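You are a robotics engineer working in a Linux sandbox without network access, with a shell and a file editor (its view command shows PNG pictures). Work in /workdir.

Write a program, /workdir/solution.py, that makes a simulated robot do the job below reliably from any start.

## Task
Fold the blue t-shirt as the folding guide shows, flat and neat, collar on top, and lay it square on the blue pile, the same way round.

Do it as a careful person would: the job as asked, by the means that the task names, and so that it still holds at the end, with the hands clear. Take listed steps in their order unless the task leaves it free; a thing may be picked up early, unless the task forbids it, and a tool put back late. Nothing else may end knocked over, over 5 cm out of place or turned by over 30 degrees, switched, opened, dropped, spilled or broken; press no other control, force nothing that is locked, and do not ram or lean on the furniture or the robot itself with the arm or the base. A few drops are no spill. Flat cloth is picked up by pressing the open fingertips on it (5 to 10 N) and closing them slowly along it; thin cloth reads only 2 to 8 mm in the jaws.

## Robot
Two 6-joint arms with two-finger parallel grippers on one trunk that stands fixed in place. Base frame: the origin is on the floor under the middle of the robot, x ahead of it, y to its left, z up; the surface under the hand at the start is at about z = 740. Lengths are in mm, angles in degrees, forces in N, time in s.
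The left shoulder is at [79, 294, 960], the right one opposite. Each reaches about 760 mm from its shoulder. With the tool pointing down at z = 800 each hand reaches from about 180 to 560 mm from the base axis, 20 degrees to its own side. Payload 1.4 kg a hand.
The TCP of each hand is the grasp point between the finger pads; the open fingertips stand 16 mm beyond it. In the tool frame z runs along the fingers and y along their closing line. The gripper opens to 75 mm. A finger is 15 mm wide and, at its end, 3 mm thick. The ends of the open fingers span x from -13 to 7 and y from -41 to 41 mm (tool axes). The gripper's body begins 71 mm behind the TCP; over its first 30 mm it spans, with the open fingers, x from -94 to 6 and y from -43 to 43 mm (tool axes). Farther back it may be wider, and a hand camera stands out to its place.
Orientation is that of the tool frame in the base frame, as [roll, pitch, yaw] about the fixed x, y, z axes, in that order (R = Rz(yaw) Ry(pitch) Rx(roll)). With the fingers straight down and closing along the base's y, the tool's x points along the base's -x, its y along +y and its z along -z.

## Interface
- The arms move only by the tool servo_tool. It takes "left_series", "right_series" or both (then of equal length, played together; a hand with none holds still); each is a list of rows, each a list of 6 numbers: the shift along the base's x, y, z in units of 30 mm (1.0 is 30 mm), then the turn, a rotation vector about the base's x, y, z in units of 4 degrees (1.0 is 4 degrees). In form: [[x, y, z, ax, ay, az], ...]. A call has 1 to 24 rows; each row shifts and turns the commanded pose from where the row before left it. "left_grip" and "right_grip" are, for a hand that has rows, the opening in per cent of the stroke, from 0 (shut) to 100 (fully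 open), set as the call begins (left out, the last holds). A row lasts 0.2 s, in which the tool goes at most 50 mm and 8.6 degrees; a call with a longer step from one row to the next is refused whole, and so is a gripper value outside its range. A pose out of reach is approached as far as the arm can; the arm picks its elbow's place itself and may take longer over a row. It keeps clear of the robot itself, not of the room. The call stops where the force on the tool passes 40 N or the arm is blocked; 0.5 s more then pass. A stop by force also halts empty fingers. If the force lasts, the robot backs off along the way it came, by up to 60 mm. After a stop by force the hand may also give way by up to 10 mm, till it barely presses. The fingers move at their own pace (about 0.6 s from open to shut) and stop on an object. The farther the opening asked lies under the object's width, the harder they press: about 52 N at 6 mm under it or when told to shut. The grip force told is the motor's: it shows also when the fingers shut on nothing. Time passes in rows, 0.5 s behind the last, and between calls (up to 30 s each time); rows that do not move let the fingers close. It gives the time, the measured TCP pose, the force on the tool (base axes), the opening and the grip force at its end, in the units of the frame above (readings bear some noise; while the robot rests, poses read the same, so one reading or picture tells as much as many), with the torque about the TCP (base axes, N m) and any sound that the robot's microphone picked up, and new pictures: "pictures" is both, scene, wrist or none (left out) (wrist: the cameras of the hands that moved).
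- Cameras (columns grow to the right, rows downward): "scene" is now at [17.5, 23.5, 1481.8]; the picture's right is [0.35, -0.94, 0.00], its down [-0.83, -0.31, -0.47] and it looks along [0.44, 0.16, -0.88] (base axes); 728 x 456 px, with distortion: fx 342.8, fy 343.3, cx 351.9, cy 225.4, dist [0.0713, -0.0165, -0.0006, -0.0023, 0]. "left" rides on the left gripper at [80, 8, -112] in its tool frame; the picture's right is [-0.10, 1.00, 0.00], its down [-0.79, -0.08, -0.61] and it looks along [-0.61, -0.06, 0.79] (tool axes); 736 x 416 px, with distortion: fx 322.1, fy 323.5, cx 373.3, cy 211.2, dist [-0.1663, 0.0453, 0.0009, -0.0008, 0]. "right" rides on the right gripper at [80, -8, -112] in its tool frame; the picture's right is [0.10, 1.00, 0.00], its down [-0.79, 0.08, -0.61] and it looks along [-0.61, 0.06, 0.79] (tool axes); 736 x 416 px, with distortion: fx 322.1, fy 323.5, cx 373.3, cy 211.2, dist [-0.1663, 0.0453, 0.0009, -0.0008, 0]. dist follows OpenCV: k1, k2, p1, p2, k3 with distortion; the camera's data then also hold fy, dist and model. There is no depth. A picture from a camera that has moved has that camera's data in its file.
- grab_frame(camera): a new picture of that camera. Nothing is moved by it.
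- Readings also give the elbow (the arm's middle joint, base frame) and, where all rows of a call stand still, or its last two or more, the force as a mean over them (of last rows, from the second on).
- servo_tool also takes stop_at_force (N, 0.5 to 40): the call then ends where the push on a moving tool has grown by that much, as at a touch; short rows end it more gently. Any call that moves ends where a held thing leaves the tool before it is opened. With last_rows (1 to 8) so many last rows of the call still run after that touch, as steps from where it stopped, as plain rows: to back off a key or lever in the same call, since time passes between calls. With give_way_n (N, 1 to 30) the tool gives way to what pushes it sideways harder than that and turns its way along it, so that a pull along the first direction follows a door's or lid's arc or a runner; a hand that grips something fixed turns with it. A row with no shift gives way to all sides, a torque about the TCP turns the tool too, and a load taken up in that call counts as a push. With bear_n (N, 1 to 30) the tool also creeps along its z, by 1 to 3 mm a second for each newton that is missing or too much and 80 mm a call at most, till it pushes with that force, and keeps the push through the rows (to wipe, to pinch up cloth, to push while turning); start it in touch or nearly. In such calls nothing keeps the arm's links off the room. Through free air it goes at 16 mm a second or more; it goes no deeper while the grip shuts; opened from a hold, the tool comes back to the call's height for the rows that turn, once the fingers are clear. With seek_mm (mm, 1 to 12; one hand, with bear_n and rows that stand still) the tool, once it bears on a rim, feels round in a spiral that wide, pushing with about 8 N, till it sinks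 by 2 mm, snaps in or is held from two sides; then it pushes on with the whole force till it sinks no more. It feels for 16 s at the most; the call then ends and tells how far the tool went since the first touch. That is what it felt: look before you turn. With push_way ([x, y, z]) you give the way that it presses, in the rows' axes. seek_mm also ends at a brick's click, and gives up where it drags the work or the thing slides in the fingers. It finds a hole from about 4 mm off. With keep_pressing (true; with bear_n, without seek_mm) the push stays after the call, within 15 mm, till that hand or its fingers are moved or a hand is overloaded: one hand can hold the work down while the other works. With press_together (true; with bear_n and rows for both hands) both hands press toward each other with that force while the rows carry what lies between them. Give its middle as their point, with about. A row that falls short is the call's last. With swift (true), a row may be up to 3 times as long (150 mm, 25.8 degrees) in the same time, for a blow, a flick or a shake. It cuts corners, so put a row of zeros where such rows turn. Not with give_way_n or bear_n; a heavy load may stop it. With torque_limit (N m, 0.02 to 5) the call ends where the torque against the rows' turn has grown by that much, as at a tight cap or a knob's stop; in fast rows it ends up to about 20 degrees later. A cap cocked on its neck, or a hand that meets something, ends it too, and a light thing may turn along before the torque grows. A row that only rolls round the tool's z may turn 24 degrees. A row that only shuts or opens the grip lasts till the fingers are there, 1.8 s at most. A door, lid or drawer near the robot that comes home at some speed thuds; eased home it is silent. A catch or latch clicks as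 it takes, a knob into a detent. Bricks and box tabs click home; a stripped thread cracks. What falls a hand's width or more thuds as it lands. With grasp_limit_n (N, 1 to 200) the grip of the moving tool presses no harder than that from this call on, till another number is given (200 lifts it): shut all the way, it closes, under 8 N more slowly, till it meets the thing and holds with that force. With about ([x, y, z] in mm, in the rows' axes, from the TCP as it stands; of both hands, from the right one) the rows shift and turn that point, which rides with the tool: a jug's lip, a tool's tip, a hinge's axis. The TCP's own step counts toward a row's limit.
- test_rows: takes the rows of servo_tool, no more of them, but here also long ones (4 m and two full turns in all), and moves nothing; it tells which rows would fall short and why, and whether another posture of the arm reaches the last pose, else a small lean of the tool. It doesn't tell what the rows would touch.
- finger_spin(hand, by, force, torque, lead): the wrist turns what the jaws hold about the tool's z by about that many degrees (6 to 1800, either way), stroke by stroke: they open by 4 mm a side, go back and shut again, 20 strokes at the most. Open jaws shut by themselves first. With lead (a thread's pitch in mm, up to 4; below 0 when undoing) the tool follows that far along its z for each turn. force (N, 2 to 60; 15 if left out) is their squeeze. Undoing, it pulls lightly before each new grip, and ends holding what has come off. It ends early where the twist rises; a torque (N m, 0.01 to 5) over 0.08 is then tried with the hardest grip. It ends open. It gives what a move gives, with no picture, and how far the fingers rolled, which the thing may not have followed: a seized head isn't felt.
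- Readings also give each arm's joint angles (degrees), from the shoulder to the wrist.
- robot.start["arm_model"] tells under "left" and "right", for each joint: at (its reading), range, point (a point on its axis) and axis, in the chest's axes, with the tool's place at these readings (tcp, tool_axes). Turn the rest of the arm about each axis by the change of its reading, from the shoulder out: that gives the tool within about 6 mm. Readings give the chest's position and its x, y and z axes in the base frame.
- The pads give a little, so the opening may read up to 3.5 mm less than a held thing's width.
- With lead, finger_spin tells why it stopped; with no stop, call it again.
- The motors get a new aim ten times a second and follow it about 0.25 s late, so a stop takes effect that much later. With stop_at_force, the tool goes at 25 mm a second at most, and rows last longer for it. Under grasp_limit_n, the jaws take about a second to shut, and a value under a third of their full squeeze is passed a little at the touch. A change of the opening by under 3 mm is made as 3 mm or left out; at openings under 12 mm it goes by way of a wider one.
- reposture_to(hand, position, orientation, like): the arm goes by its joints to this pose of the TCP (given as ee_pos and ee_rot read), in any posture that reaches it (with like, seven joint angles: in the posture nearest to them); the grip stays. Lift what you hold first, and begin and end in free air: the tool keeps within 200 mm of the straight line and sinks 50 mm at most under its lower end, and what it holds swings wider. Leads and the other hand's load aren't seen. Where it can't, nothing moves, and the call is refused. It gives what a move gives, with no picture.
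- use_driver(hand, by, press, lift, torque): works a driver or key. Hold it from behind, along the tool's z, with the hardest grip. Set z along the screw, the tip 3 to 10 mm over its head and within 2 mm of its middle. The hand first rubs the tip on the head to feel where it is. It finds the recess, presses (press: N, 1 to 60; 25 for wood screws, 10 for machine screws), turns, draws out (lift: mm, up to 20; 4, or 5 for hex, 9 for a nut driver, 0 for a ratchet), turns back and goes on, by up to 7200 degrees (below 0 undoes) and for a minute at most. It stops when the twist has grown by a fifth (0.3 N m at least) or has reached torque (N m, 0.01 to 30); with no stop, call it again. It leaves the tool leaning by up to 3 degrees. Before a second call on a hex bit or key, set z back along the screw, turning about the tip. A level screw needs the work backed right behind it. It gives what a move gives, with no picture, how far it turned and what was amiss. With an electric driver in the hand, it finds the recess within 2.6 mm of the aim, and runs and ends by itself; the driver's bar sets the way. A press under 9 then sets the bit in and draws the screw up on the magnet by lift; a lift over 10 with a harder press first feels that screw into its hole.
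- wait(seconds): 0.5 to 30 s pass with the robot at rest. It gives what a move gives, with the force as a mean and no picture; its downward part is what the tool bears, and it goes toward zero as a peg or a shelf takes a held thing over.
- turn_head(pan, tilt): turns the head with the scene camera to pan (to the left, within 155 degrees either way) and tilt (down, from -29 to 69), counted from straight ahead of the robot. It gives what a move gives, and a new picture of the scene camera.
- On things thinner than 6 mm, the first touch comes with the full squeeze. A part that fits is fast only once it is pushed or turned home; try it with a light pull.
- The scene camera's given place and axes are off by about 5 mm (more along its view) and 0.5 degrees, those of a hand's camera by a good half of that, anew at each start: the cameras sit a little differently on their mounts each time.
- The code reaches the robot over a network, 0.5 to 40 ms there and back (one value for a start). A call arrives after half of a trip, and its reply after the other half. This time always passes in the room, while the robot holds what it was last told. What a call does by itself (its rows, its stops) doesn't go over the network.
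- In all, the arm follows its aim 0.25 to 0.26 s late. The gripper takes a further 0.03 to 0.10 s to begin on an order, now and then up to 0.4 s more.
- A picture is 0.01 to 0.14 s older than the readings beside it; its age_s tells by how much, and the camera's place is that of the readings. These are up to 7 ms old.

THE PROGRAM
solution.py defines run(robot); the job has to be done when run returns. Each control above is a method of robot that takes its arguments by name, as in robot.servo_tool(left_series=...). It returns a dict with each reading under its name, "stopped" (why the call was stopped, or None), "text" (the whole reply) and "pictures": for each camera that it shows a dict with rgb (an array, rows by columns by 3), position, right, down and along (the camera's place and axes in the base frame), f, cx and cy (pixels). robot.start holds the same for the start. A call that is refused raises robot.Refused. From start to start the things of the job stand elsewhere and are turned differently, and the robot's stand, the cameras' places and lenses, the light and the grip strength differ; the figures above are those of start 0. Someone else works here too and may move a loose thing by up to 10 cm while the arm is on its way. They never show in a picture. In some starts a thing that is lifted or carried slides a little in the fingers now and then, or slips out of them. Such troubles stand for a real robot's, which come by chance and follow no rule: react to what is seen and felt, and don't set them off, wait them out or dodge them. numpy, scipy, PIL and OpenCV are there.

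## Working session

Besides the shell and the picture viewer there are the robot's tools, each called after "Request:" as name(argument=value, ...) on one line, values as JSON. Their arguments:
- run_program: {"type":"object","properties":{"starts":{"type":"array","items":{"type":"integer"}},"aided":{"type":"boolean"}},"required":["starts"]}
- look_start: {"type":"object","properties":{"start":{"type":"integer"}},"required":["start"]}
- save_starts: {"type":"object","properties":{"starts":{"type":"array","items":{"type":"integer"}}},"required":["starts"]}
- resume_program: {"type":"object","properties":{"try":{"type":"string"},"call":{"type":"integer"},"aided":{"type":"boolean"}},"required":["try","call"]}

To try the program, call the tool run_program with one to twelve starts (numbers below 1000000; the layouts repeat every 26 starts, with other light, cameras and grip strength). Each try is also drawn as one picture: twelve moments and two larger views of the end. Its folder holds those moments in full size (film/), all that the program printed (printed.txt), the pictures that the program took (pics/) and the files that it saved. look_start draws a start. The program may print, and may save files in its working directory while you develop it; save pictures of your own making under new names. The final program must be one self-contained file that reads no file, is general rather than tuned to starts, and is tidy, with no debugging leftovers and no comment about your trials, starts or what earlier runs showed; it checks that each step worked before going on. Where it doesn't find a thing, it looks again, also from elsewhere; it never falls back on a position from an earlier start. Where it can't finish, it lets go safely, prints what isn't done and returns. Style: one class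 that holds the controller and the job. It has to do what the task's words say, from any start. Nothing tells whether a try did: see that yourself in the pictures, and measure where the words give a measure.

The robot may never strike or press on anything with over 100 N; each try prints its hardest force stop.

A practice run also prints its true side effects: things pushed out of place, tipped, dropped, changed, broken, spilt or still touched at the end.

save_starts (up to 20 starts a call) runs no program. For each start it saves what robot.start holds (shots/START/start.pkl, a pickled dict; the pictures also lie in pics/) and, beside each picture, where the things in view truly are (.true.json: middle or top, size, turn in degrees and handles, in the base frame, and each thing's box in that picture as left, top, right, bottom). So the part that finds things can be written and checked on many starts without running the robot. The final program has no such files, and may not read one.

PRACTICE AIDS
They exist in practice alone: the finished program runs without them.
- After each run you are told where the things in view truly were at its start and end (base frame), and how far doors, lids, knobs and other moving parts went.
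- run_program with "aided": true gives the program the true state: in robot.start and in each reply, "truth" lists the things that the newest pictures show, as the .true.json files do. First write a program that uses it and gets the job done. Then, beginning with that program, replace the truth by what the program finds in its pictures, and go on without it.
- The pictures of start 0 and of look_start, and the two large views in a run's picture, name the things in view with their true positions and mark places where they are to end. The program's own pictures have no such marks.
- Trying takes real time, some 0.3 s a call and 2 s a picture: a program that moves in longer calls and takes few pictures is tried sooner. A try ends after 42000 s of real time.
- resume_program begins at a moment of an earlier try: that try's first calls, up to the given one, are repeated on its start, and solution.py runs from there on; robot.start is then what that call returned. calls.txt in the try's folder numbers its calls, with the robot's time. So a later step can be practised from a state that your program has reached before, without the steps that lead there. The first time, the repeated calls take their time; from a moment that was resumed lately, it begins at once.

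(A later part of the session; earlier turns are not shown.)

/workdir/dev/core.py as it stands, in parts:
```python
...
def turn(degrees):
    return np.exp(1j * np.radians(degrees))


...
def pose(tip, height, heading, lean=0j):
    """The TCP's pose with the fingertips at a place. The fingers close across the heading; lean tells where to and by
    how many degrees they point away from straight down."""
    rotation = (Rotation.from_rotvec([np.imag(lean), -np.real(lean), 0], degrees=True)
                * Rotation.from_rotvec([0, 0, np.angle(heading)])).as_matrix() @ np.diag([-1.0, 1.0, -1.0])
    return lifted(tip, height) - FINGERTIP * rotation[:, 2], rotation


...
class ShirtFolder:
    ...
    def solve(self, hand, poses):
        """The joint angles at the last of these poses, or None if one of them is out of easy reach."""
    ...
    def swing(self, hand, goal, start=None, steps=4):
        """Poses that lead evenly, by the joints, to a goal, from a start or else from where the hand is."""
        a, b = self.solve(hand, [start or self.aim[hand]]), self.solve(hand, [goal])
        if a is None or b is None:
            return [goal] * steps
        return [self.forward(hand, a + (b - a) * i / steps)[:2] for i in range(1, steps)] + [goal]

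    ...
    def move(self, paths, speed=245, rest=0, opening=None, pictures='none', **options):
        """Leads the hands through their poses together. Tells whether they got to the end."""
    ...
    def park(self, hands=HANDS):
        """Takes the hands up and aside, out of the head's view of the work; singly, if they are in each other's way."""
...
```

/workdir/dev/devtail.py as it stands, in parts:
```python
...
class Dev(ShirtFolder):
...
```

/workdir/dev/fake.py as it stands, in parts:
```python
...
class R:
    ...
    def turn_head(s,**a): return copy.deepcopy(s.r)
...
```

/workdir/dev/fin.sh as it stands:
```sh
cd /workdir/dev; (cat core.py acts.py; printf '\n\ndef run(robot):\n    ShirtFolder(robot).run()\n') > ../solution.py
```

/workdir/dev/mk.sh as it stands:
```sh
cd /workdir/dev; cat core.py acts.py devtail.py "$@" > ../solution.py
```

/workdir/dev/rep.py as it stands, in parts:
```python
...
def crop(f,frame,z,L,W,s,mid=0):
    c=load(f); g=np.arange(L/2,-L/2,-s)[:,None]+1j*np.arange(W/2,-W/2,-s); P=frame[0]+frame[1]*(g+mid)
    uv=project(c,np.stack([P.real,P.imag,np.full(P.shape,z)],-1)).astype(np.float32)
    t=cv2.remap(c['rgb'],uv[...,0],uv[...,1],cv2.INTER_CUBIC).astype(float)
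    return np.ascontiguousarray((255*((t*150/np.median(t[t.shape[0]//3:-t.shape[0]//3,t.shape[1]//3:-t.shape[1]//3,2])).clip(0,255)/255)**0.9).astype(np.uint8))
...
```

View /tmp/a.png

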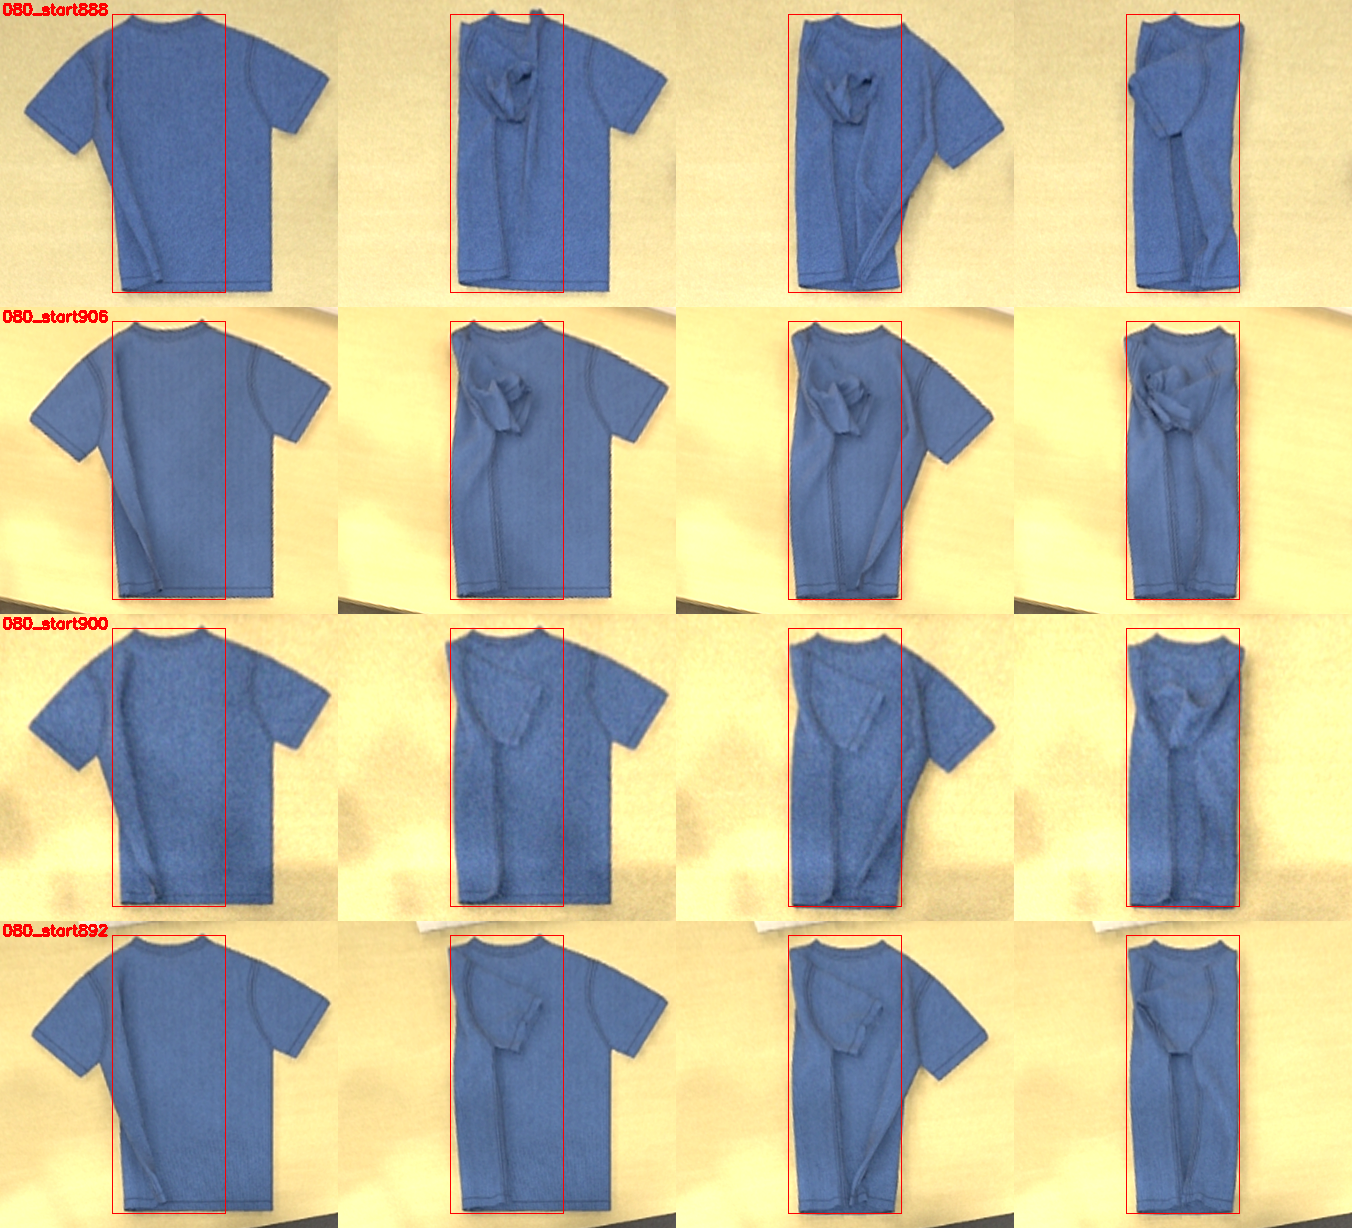

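```bash
cd /workdir/dev && for s in 888 906 900 892 884; do echo $s; awk '/STAGE fold_sleeve/{n++} n==1' ../runs/080_start$s/log.txt | grep -E " (pinch.press|turn_in|draw|lay_off.stay) " | head -5| cut -c1-150; done; python3 slv.py /tmp/a.png ../runs/080_start{888,906,900,892,884}; cat slv.py
```

```text
888
30 pinch.press l t 35.2 [548.1 257.9 757. ] off [-0.5  0.2  4. ] F [-1.2, 0.8, 9.1] cop 2 w 2.0  
31 turn_in l t 39.5 [586.6  56.8 779.6] off [ 0.3 -1.  -1.3] F [-5.1, 2.3, 0.4] cop - w 2.0  
33 draw l t 40.6 [587.9  27.3 777.1] off [ 0.6  2.8 -3. ] F [4.4, -2.1, 2.2] cop - w 2.0  
34 lay_off.stay l t 41.5 [587.5  26.7 776.9] off [ 0.2  2.2 -3.2] F [-2.6, 2.1, 0.6] cop - w 21.8  
35 draw l t 42.2 [588.7   9.7 779.4] off [ 0.5  0.2 -0.7] F [-5.1, 3.0, 1.0] cop - w 21.8  
906
27 pinch.press l t 33.1 [498.  177.3 758.8] off [-0.9 -1.5  3.2] F [-0.4, 0.8, 9.4] cop -1 w 1.4  
28 turn_in l t 37.8 [559.4  -6.1 779.7] off [-0.2 -1.1 -1.2] F [2.3, -1.5, -0.5] cop - w 1.4  
30 draw l t 38.7 [563.4 -22.2 780.3] off [ 1.2 -0.9 -0.6] F [-4.4, 3.1, 0.1] cop - w 1.4  
31 lay_off.stay l t 40.0 [563.4 -22.4 780.7] off [ 1.2 -1.1 -0.2] F [-0.6, 0.3, -0.5] cop - w 22.3  
32 draw l t 40.8 [566.  -37.3 780.2] off [ 1.4 -1.1 -0.7] F [-5.5, 4.1, -0.1] cop - w 22.3  
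900
27 pinch.press l t 31.6 [495.4 252.2 759.7] off [-0.6 -1.1  4. ] F [-4.6, 0.7, 8.3] cop -12 w 2.1  
28 turn_in l t 34.2 [527.3  56.1 784.1] off [ 0.1 -0.4  1.6] F [-0.8, -0.7, 2.0] cop - w 2.1  
30 draw l t 35.0 [527.9  42.7 783.8] off [0.9 0.2 1.3] F [-5.0, 3.0, 0.7] cop - w 2.1  
31 lay_off.stay l t 35.9 [527.6  42.1 783.6] off [ 0.6 -0.4  1.1] F [-3.8, 2.6, -0.9] cop - w 22.0  
32 draw l t 36.7 [525.2  28.5 779.8] off [-0.4  0.3 -2.2] F [3.8, -2.7, -1.0] cop - w 22.0  
892
38 pinch.press l t 46.4 [537.1 198.9 761.2] off [-0.3  0.2  8.9] F [-3.1, 3.2, 13.0] cop -10 w 2.1  
39 turn_in l t 51.0 [534.5   2.2 776.6] off [-0.4 -1.  -4.9] F [0.6, 0.3, 0.9] cop - w 2.1  
41 draw l t 51.8 [533.1 -12.9 776.2] off [ 0.9 -0.9 -5.3] F [-6.3, 4.6, 1.8] cop - w 2.1  
42 lay_off.stay l t 52.8 [533.1 -13.6 776.6] off [ 0.9 -1.6 -4.9] F [-2.3, 1.9, 0.7] cop - w 22.1  
43 draw l t 53.5 [530.  -28.5 775.7] off [ 0.4 -1.7 -5.8] F [-5.0, 4.7, 1.7] cop - w 22.1  
884
34 pinch.press l t 44.8 [565.  305.1 758.7] off [-1.   1.   5.2] F [4.1, 1.1, 10.2] cop 6 w 1.6  
35 turn_in l t 48.3 [581.4 110.1 776.4] off [-0.5  1.  -5.1] F [6.1, -2.4, -1.7] cop - w 1.6  
37 draw l t 49.4 [580.8  74.4 780. ] off [ 1.7 -0.1 -1.5] F [-6.0, 2.4, 0.6] cop - w 1.6  
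38 lay_off.stay l t 50.3 [578.7  75.  776.1] off [-0.4  0.5 -5.4] F [4.5, -1.9, -0.4] cop - w 21.6  
39 draw l t 51.0 [577.1  60.8 775.2] off [ 0.3  0.7 -5.7] F [5.4, -2.6, -1.7] cop - w 21.6  
888  l:277,196 305,-6 305,-35 305,-53  r:247,217 301,-8 298,-52 301,-68 [74, 76, 76, 74, 68] [91, 81, 77, 85, 99]
906  l:271,182 303,-8 305,-25 305,-40  r:274,202 307,-7 302,-52 306,-69 [80, 86, 86, 78, 82] [82, 90, 90, 92, 93]
900  l:270,184 305,-10 306,-23 303,-38  r:280,201 301,-8 299,-55 300,-70 [78, 81, 84, 77, 88] [88, 89, 90, 89, 92]
892  l:273,184 304,-10 306,-25 305,-41  r:270,187 307,-13 304,-32 306,-50 [72, 78, 84, 80, 87] [81, 87, 88, 85, 82]
884  l:266,188 299,-4 302,-40 299,-54  r:272,202 304,-2 301,-51 301,-65 [79, 86, 87, 81, 90] [84, 85, 84, 82, 87]
import sys,glob,re,json; sys.path.insert(0,'/workdir/dev')
from rep import *
T=[]
for d in sys.argv[2:]:
    st=None; out=[]; P=None
    for l in open(d+'/log.txt'):
        w=l.split()
        if w[0]=='STAGE': st=w[1]
        if w[0]=='shirt': F=fr(w[1:3]); prof=l
        if st=='fold_sleeve' and len(w)>2 and w[1] in('turn_in','draw','pinch.press'):
            p=np.array(re.search(r'\[(.*?)\]',l).group(1).split(),float); q=(complex(*p[:2])-F[0])/F[1]
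            out.append('%s%d,%d'%(' '+w[2]+':' if w[1]=='pinch.press' else '',q.real,q.imag*(1 if w[2]=='l' else -1)))
        if st=='fold_hem': break
    a,b=eval(prof[prof.index('('):]); print(d[-3:],*out,a[::2],b[::2])
    l=[l for l in looks(d) if 'shirt' in l][-1]
    t=box(crop(l['f'],fr(l['shirt']),745,260,260,1,325),400,172,1); cv2.putText(t,d[-3:],(2,14),0,0.5,(255,0,0),2); T.append(t)
T+=[T[0]*0]*(-len(T)%6)
Image.fromarray(np.vstack([np.hstack(T[i:i+6]) for i in range(0,len(T),6)])).save(sys.argv[1])
```

```bash
cd /workdir/dev && cat gd.py g2.py | head -40; cat tz.py; ls /tmp/*.png /workdir/*.png 2>/dev/null | head -40
```

```text
import sys; sys.path.insert(0,'/workdir/dev')
from rep import *
T=[]
for d in sys.argv[2:]:
    A=looks(d); f=fr(A[0]['shirt']); f=(f[0]+430*f[1],1)
    L=[A[0],[l for l in A if 'shirt' in l][-1],[l for l in A if l['stage']=='fold_hem'][-2],A[-1]]
    r=np.ascontiguousarray(np.hstack([crop(l['f'],f,741,260,440,1.35,-20) for l in L])); cv2.putText(r,d[-3:],(2,184),0,0.7,(255,0,0),2); r[[40,80]]=(255,0,0); T.append(r)
Image.fromarray(np.vstack(T)).save(sys.argv[1])
import sys; sys.path.insert(0,'dev')
from rep import *
T=[]
for d in sys.argv[1:]:
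    L=looks(d); f=fr(L[0]['shirt']); L=(L+L[-1:]*2)[:3]
    r=np.ascontiguousarray(np.hstack([crop(l['f'],(f[0]+390*f[1],1),741,280,560,1.3) for l in L])); r[[30,60]]=(255,0,0); cv2.putText(r,d[-3:],(2,194),0,0.7,(255,0,0),2); T.append(r)
Image.fromarray(np.vstack(T)).save('/tmp/a.png')
import sys,ast
for d in sys.argv[1:]:
    st=None; out={}
    for l in open(d+'/log.txt'):
        if l.startswith('STAGE'): st=l.split()[1]
        elif ' look {' in l:
            t=ast.literal_eval(l.split(' look ')[1].split(' PILE')[0])
            if t: out.setdefault(st,[]).append((int(t['top_z']),int(t['centre'][2])))
    f=lambda k,i,b:('%2d/%2d'%(out[k][i][0]-b,out[k][i][1]-b)) if k in out else '  -  '
    print(d[-12:],'strip',f('fold_sleeve',-1,740),'packet',f('fold_hem',-1,740),'spun',f('lay_on_pile',0,740),'laid',f('lay_on_pile',-1,802))
/tmp/055_start610.png
/tmp/a.png
/tmp/b.png
/tmp/c.png
/tmp/d.png
/tmp/g.png
/tmp/l.png
/tmp/m0.png
/tmp/m1.png
/tmp/m2.png
/tmp/p.png
```

```bash
cd /workdir/dev && python3 tz.py ../runs/080_*; python3 -c "
from PIL import Image
for f in 'gbcdp':
    print(f,Image.open('/tmp/%s.png'%f).size)"; ls -la /tmp/g.png; grep -l -i "guide" e*.py | head; ls ../runs | head -8; cat ../shots/0/pics/*scene*.true.json | head -c 1500
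```

```text
080_start884 strip 34/ 8 packet 46/14 spun 49/12 laid 34/14
080_start886 strip 35/ 8 packet 42/13 spun 34/11 laid 30/11
080_start888 strip 32/ 9 packet 45/14 spun 42/12 laid 40/16
080_start890 strip 38/ 8 packet 47/14 spun 45/12 laid 38/14
080_start892 strip 34/ 8 packet 44/12 spun 43/12 laid 34/13
080_start898 strip 39/ 8 packet 38/13 spun 38/13 laid 37/16
080_start900 strip 43/ 8 packet 38/13 spun 37/12 laid 41/14
080_start902 strip 28/ 7 packet 43/12 spun 39/11 laid 38/12
080_start903 strip 32/ 8 packet 45/14 spun 36/12 laid 36/13
080_start905 strip 33/ 7 packet 42/12 spun 37/11 laid 32/13
080_start906 strip 45/ 9 packet 55/15 spun 50/14 laid 40/16
080_start907 strip 37/ 8 packet 46/13 spun 40/12 laid 42/14
g (1700, 1500)
b (1330, 1200)
c (1330, 1200)
d (2000, 832)
p (1320, 1158)
-rw-r--r-- 1 agent agent 2010583 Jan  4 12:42 /tmp/g.png
e29.py
003_start7
004_start2
004_start28
004_start54
005_start102
005_start128
005_start154
005_start24
{"time_s": 0.0, "things": [{"name": "blue t-shirt", "centre": [562.0, 113.0, 742.0], "corners": [[316.0, -31.0, 742.0], [653.0, -148.0, 743.0], [699.0, 354.0, 743.0], [347.0, 300.0, 742.0]], "top_z": 748.0, "own_corners": [[316.0, -31.0, 742.0], [347.0, 300.0, 742.0], [699.0, 354.0, 743.0], [653.0, -148.0, 743.0]], "lies_open": 1.0, "neck": [764.0, 95.0, 742.0], "box": [297, 118, 468, 280]}, {"name": "folded blue t-shirt", "centre": [414.0, -334.0, 792.0], "size": [189.0, 229.0, 21.0], "yaw": -110.0, "tilt": 0, "foot_top_z": [782.0, 802.0], "box": [522, 226, 639, 346]}, {"name": "folded blue t-shirt", "centre": [413.0, -345.0, 771.0], "size": [189.0, 229.0, 21.0], "yaw": -109.0, "tilt": 0, "foot_top_z": [758.0, 783.0], "box": [520, 291, 610, 349]}, {"name": "folded blue t-shirt", "centre": [420.0, -339.0, 750.0], "size":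 [189.0, 229.0, 21.0], "yaw": -112.0, "tilt": 0, "foot_top_z": [738.0, 762.0], "box": [514, 232, 590, 346]}]}
```

```bash
cd /workdir && ls runs/003_start7 runs/003_start7/pics runs/004_start2/pics | head -50; cat runs/003_start7/calls.txt | cut -c1-140 | head -12; ls runs | head -3; ls
```

```text
runs/003_start7:
calls.txt
film.png
printed.txt
solution.py
1 3.8 s servo_tool
2 5.0 s turn_head
3 5.9 s servo_tool
4 6.8 s servo_tool
5 9.8 s servo_tool
6 12.5 s servo_tool
7 14.0 s servo_tool
8 17.6 s servo_tool
9 19.3 s servo_tool
10 21.1 s servo_tool
003_start7
004_start2
004_start28
dev
pics
runs
shots
solution.py
start0ls: cannot access 'runs/003_start7/pics': No such file or directory
ls: cannot access 'runs/004_start2/pics': No such file or directory
```

```bash
cd /workdir && ls pics | head; ls pics | wc -l; ls shots/1 shots/1/pics; grep -l "guide" shots/*/pics/*.true.json | head -30
```

```text
0
shots/1:
pics
start.pkl

shots/1/pics:
000_left.json
000_left.png
000_left.true.json
000_right.json
000_right.png
000_right.true.json
000_scene.json
000_scene.png
000_scene.true.json
shots/24/pics/000_left.true.json
shots/24/pics/000_right.true.json
shots/24/pics/000_scene.true.json
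```

```bash
cd /workdir/dev && cat > p6.py <<'EOF'
def run(robot):
    b=Dev(robot); b.park()
    robot.turn_head(pan=10,tilt=40)
    for x,h,lean in ((560,200,75),(600,170,80),(620,140,85),(600,200,110),(620,150,115)):
        g=pose(x+125j,h,turn(-11),lean*turn(-11))
        if b.solve('left',[g]) is not None: b.move({'left':b.swing('left',g)},pictures='wrist')
EOF
sh mk.sh p6.py
```

```text
(no output)
```

Request:
run_program(starts=[907], aided=true)

```text
start 907: the program ran to its end; ended at 11 s after 5 calls; force stops 0; side effects: none; picture: runs/081_start907/film.png
truly, at the start (base frame, mm): blue t-shirt middle [429.0, 39.0, 742.0], its own corners (two of the hem, then the upper outer ends) [[201.0, -133.0, 742.0], [194.0, 200.0, 742.0], [539.0, 293.0, 743.0], [549.0, -211.0, 743.0]], the middle of its top edge [632.0, 43.0, 742.0], 100% lying open; folding guide middle [774.0, 102.0, 873.0], turned -101.0 degrees; folded blue t-shirt middle [374.0, -425.0, 792.0], turned -65.0 degrees
truly, at the end (base frame, mm): blue t-shirt middle [429.0, 39.0, 742.0], its own corners (two of the hem, then the upper outer ends) [[201.0, -133.0, 742.0], [194.0, 200.0, 742.0], [539.0, 293.0, 743.0], [549.0, -211.0, 743.0]], the middle of its top edge [632.0, 43.0, 742.0], 100% lying open; folding guide middle [774.0, 102.0, 873.0], turned -101.0 degrees; folded blue t-shirt middle [374.0, -425.0, 792.0], turned -65.0 degrees; folded blue t-shirt middle [379.0, -434.0, 771.0], turned -64.0 degrees; folded blue t-shirt middle [382.0, -426.0, 750.0], turned -67.0 degrees
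```

```bash
cd /workdir/dev && sh fin.sh; ls ../runs/081_start907/pics | grep png; python3 -c "
from PIL import Image; import glob,numpy as np
F=sorted(glob.glob('/workdir/runs/081_start907/pics/*left.png'))[-2:]
Image.fromarray(np.vstack([np.array(Image.open(f).convert('RGB').resize((1472,832),Image.LANCZOS)) for f in F])).save('/tmp/a.png')"
```

```text
000_left.png
000_right.png
000_scene.png
002_scene.png
003_left.png
004_left.png
005_left.png
```

View /tmp/a.png

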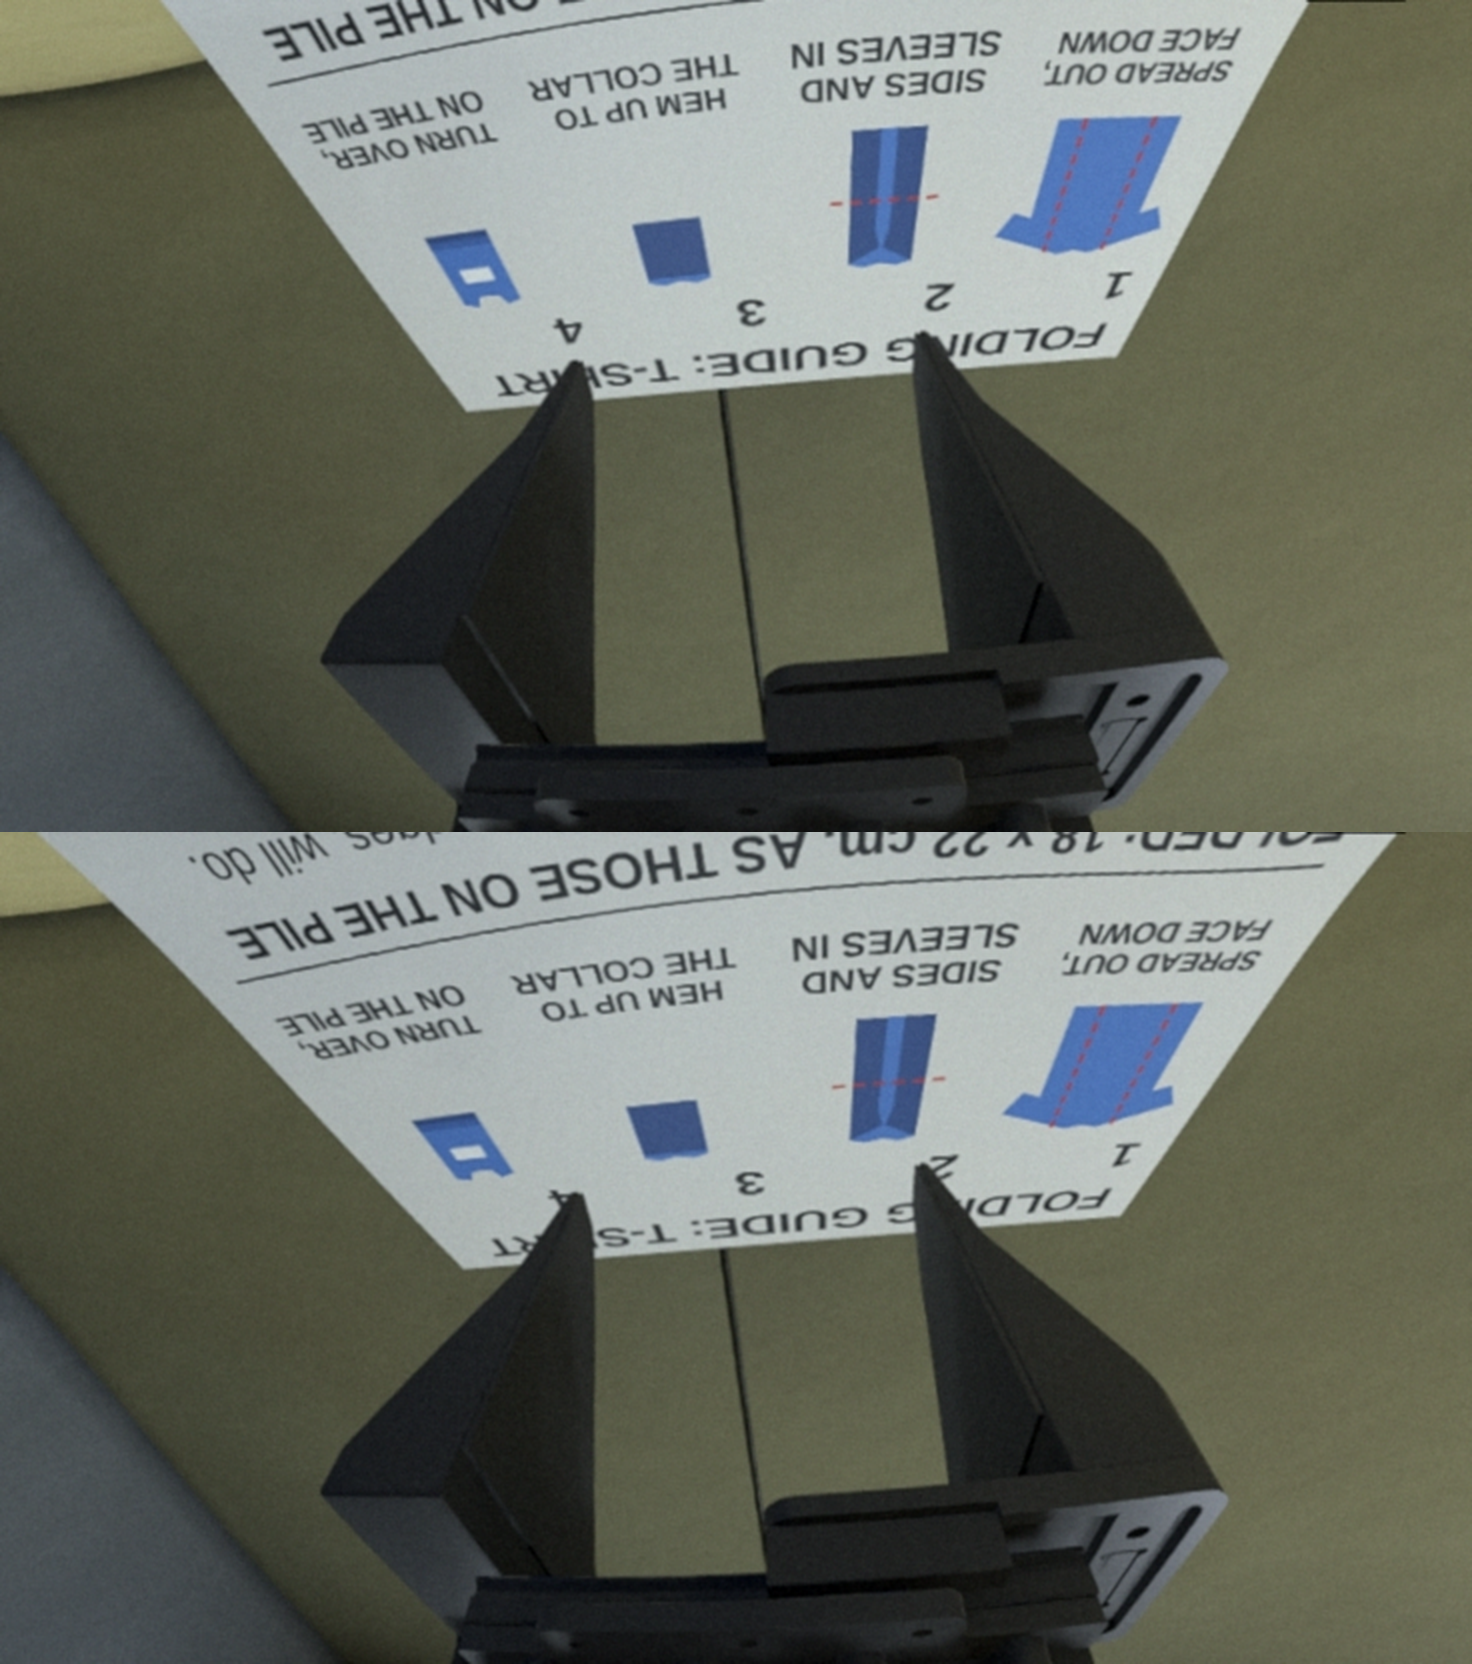

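```bash
cd /workdir/dev && python3 -c "
from PIL import Image; import glob,numpy as np
a=Image.open('/workdir/runs/081_start907/pics/003_left.png').convert('RGB').rotate(180).crop((60,150,680,416)).resize((1240,532),Image.LANCZOS)
a.save('/tmp/a.png')"
```

```text
(no output)
```

View /tmp/a.png

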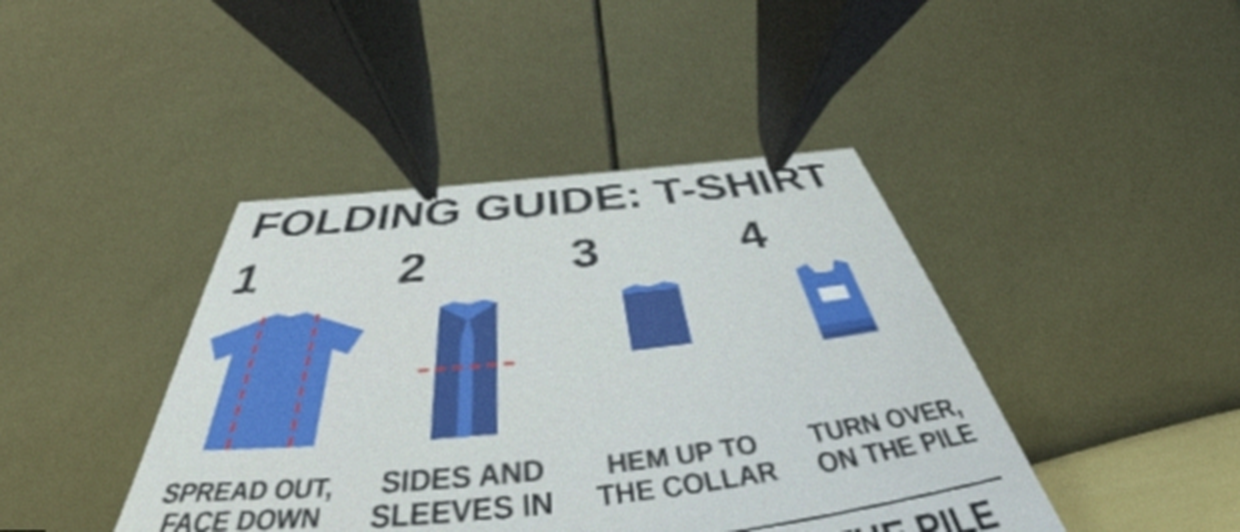

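```bash
cd /workdir/dev && sed -i 's/((560,200,75).*):/((560,170,45),(600,140,50),(620,120,55),(630,100,60)):/' p6.py && sh mk.sh p6.py
```

```text
(no output)
```

Request:
run_program(starts=[907], aided=true)

```text
start 907: the program ran to its end; ended at 12 s after 6 calls; force stops 0; side effects: none; picture: runs/082_start907/film.png
truly, at the start (base frame, mm): blue t-shirt middle [429.0, 39.0, 742.0], its own corners (two of the hem, then the upper outer ends) [[201.0, -133.0, 742.0], [194.0, 200.0, 742.0], [539.0, 293.0, 743.0], [549.0, -211.0, 743.0]], the middle of its top edge [632.0, 43.0, 742.0], 100% lying open; folding guide middle [774.0, 102.0, 873.0], turned -101.0 degrees; folded blue t-shirt middle [374.0, -425.0, 792.0], turned -65.0 degrees
truly, at the end (base frame, mm): blue t-shirt middle [429.0, 39.0, 742.0], its own corners (two of the hem, then the upper outer ends) [[201.0, -133.0, 742.0], [194.0, 200.0, 742.0], [539.0, 293.0, 743.0], [549.0, -211.0, 743.0]], the middle of its top edge [632.0, 43.0, 742.0], 100% lying open; folding guide middle [774.0, 102.0, 873.0], turned -101.0 degrees; folded blue t-shirt middle [374.0, -425.0, 792.0], turned -65.0 degrees; folded blue t-shirt middle [379.0, -434.0, 771.0], turned -64.0 degrees; folded blue t-shirt middle [382.0, -426.0, 750.0], turned -67.0 degrees
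```

```bash
cd /workdir/dev && sh fin.sh; python3 -c "
from PIL import Image; import glob,numpy as np
f=sorted(glob.glob('/workdir/runs/082_start907/pics/*left.png'))[-1]
Image.open(f).convert('RGB').rotate(180).crop((0,150,736,416)).resize((1472,532),Image.LANCZOS).save('/tmp/a.png')"
```

```text
(no output)
```

View /tmp/a.png

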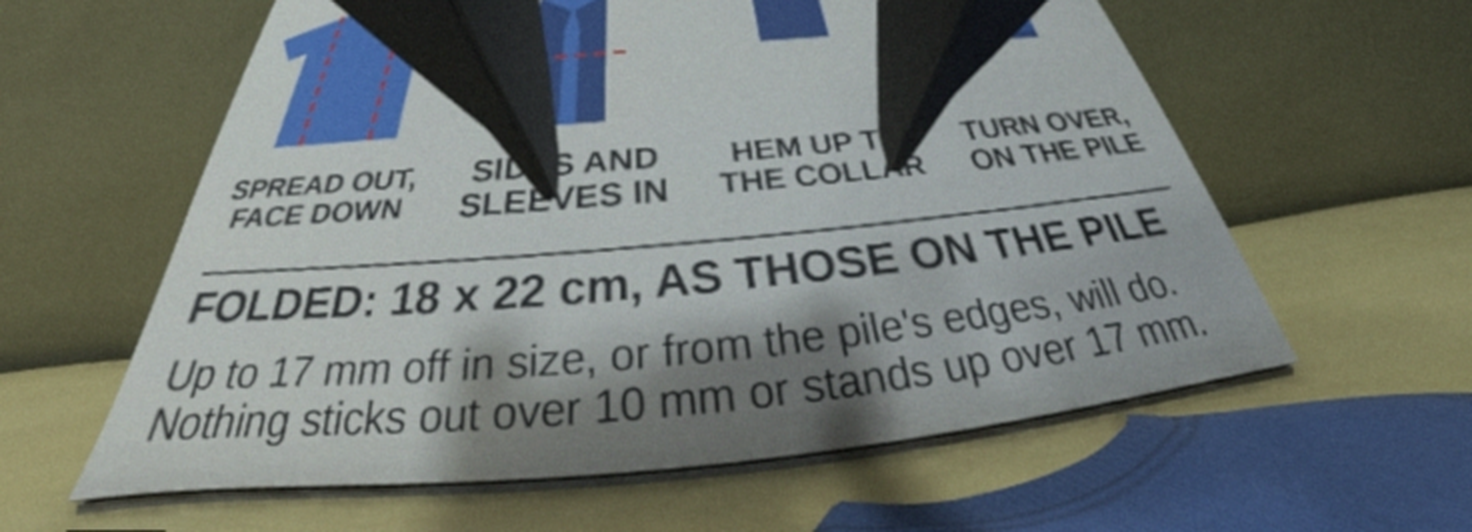

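```bash
cd /workdir/dev && for r in 066 067 068 069 070 071 072 073 074; do d=$(ls -d ../runs/${r}_* 2>/dev/null| head -1); [ -n "$d" ] && echo $r $(ls -d ../runs/${r}_* | wc -l) $(ls $d/pics 2>/dev/null | wc -l) $(grep -h "CREASE =" $d/solution.py | cut -c1-45) $(grep -c " look " $d/log.txt 2>/dev/null); done
```

```text
066 8 10 HEM_CREASE, SLEEVE_CREASE = 79, 87 1
067 6 10 HEM_CREASE, SLEEVE_CREASE = 79, 87 1
068 6 10 HEM_CREASE, SLEEVE_CREASE = 79, 87 1
069 12 64 HEM_CREASE, SLEEVE_CREASE = 83, 91 16
070 12 68 HEM_CREASE, SLEEVE_CREASE = 83, 91 18
071 12 62 HEM_CREASE, SLEEVE_CREASE = 83, 91 16
072 12 70 HEM_CREASE, SLEEVE_CREASE = 83, 91 20
073 12 56 HEM_CREASE, SLEEVE_CREASE = 83, 91
074 12 66 HEM_CREASE, SLEEVE_CREASE = 83, 91 20
```

```bash
cd /workdir/dev && for r in 069 070 071 072 074; do (python3 nk.py ../runs/${r}_* 2>&1 | tail -1 > /tmp/nk_$r.txt; python3 score.py ../runs/${r}_* | awk '/neck/{for(i=1;i<=NF;i++) if($i=="neck") printf "%s ",$(i+1)}END{print ""}' >> /tmp/nk_$r.txt) & done; wait; cat /tmp/nk_0*.txt; df -h /workdir | tail -1
```

```text
IndexError: list index out of range
-26 -8 -6 11 14 6 4 -3 0 
IndexError: list index out of range
8 -4 1 -9 0 0 10 -3 10 3 
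IndexError: list index out of range
-16 -9 0 -4 -4 -5 8 -1 -20 -8 0 
[ 93.9  83.3  91.9  85.6  77.5  88.3 102.5  97.5] [ 7.1  7.   5.   5.  46.6  7.1  4.1  3.8]
-4 0 0 0 4 0 -6 0 4 -9 0 4 
[ 90.2  86.3  90.   86.4  58.7  89.8 102.   94. ] [ 7.7  5.   6.7  4.4 63.5  5.1  5.3  5. ]
-4 7 4 9 -4 0 4 0 4 0 
/dev/vda        252G  5.6G   76G   7% /
```

```bash
cd /workdir/dev && sh fin.sh; awk 'length>120' core.py acts.py; python3 -m pyflakes ../solution.py 2>&1 | head; tail -8 ../solution.py; md5sum ../solution.py
```

```text
python3.13: No module named pyflakes
            try:
                return step()
            except (Failed, self.robot.Refused) as trouble:
                print(undone, trouble)


def run(robot):
    ShirtFolder(robot).run()
fda0ebbef82e0b9429d15d71a1620852  ../solution.py
```

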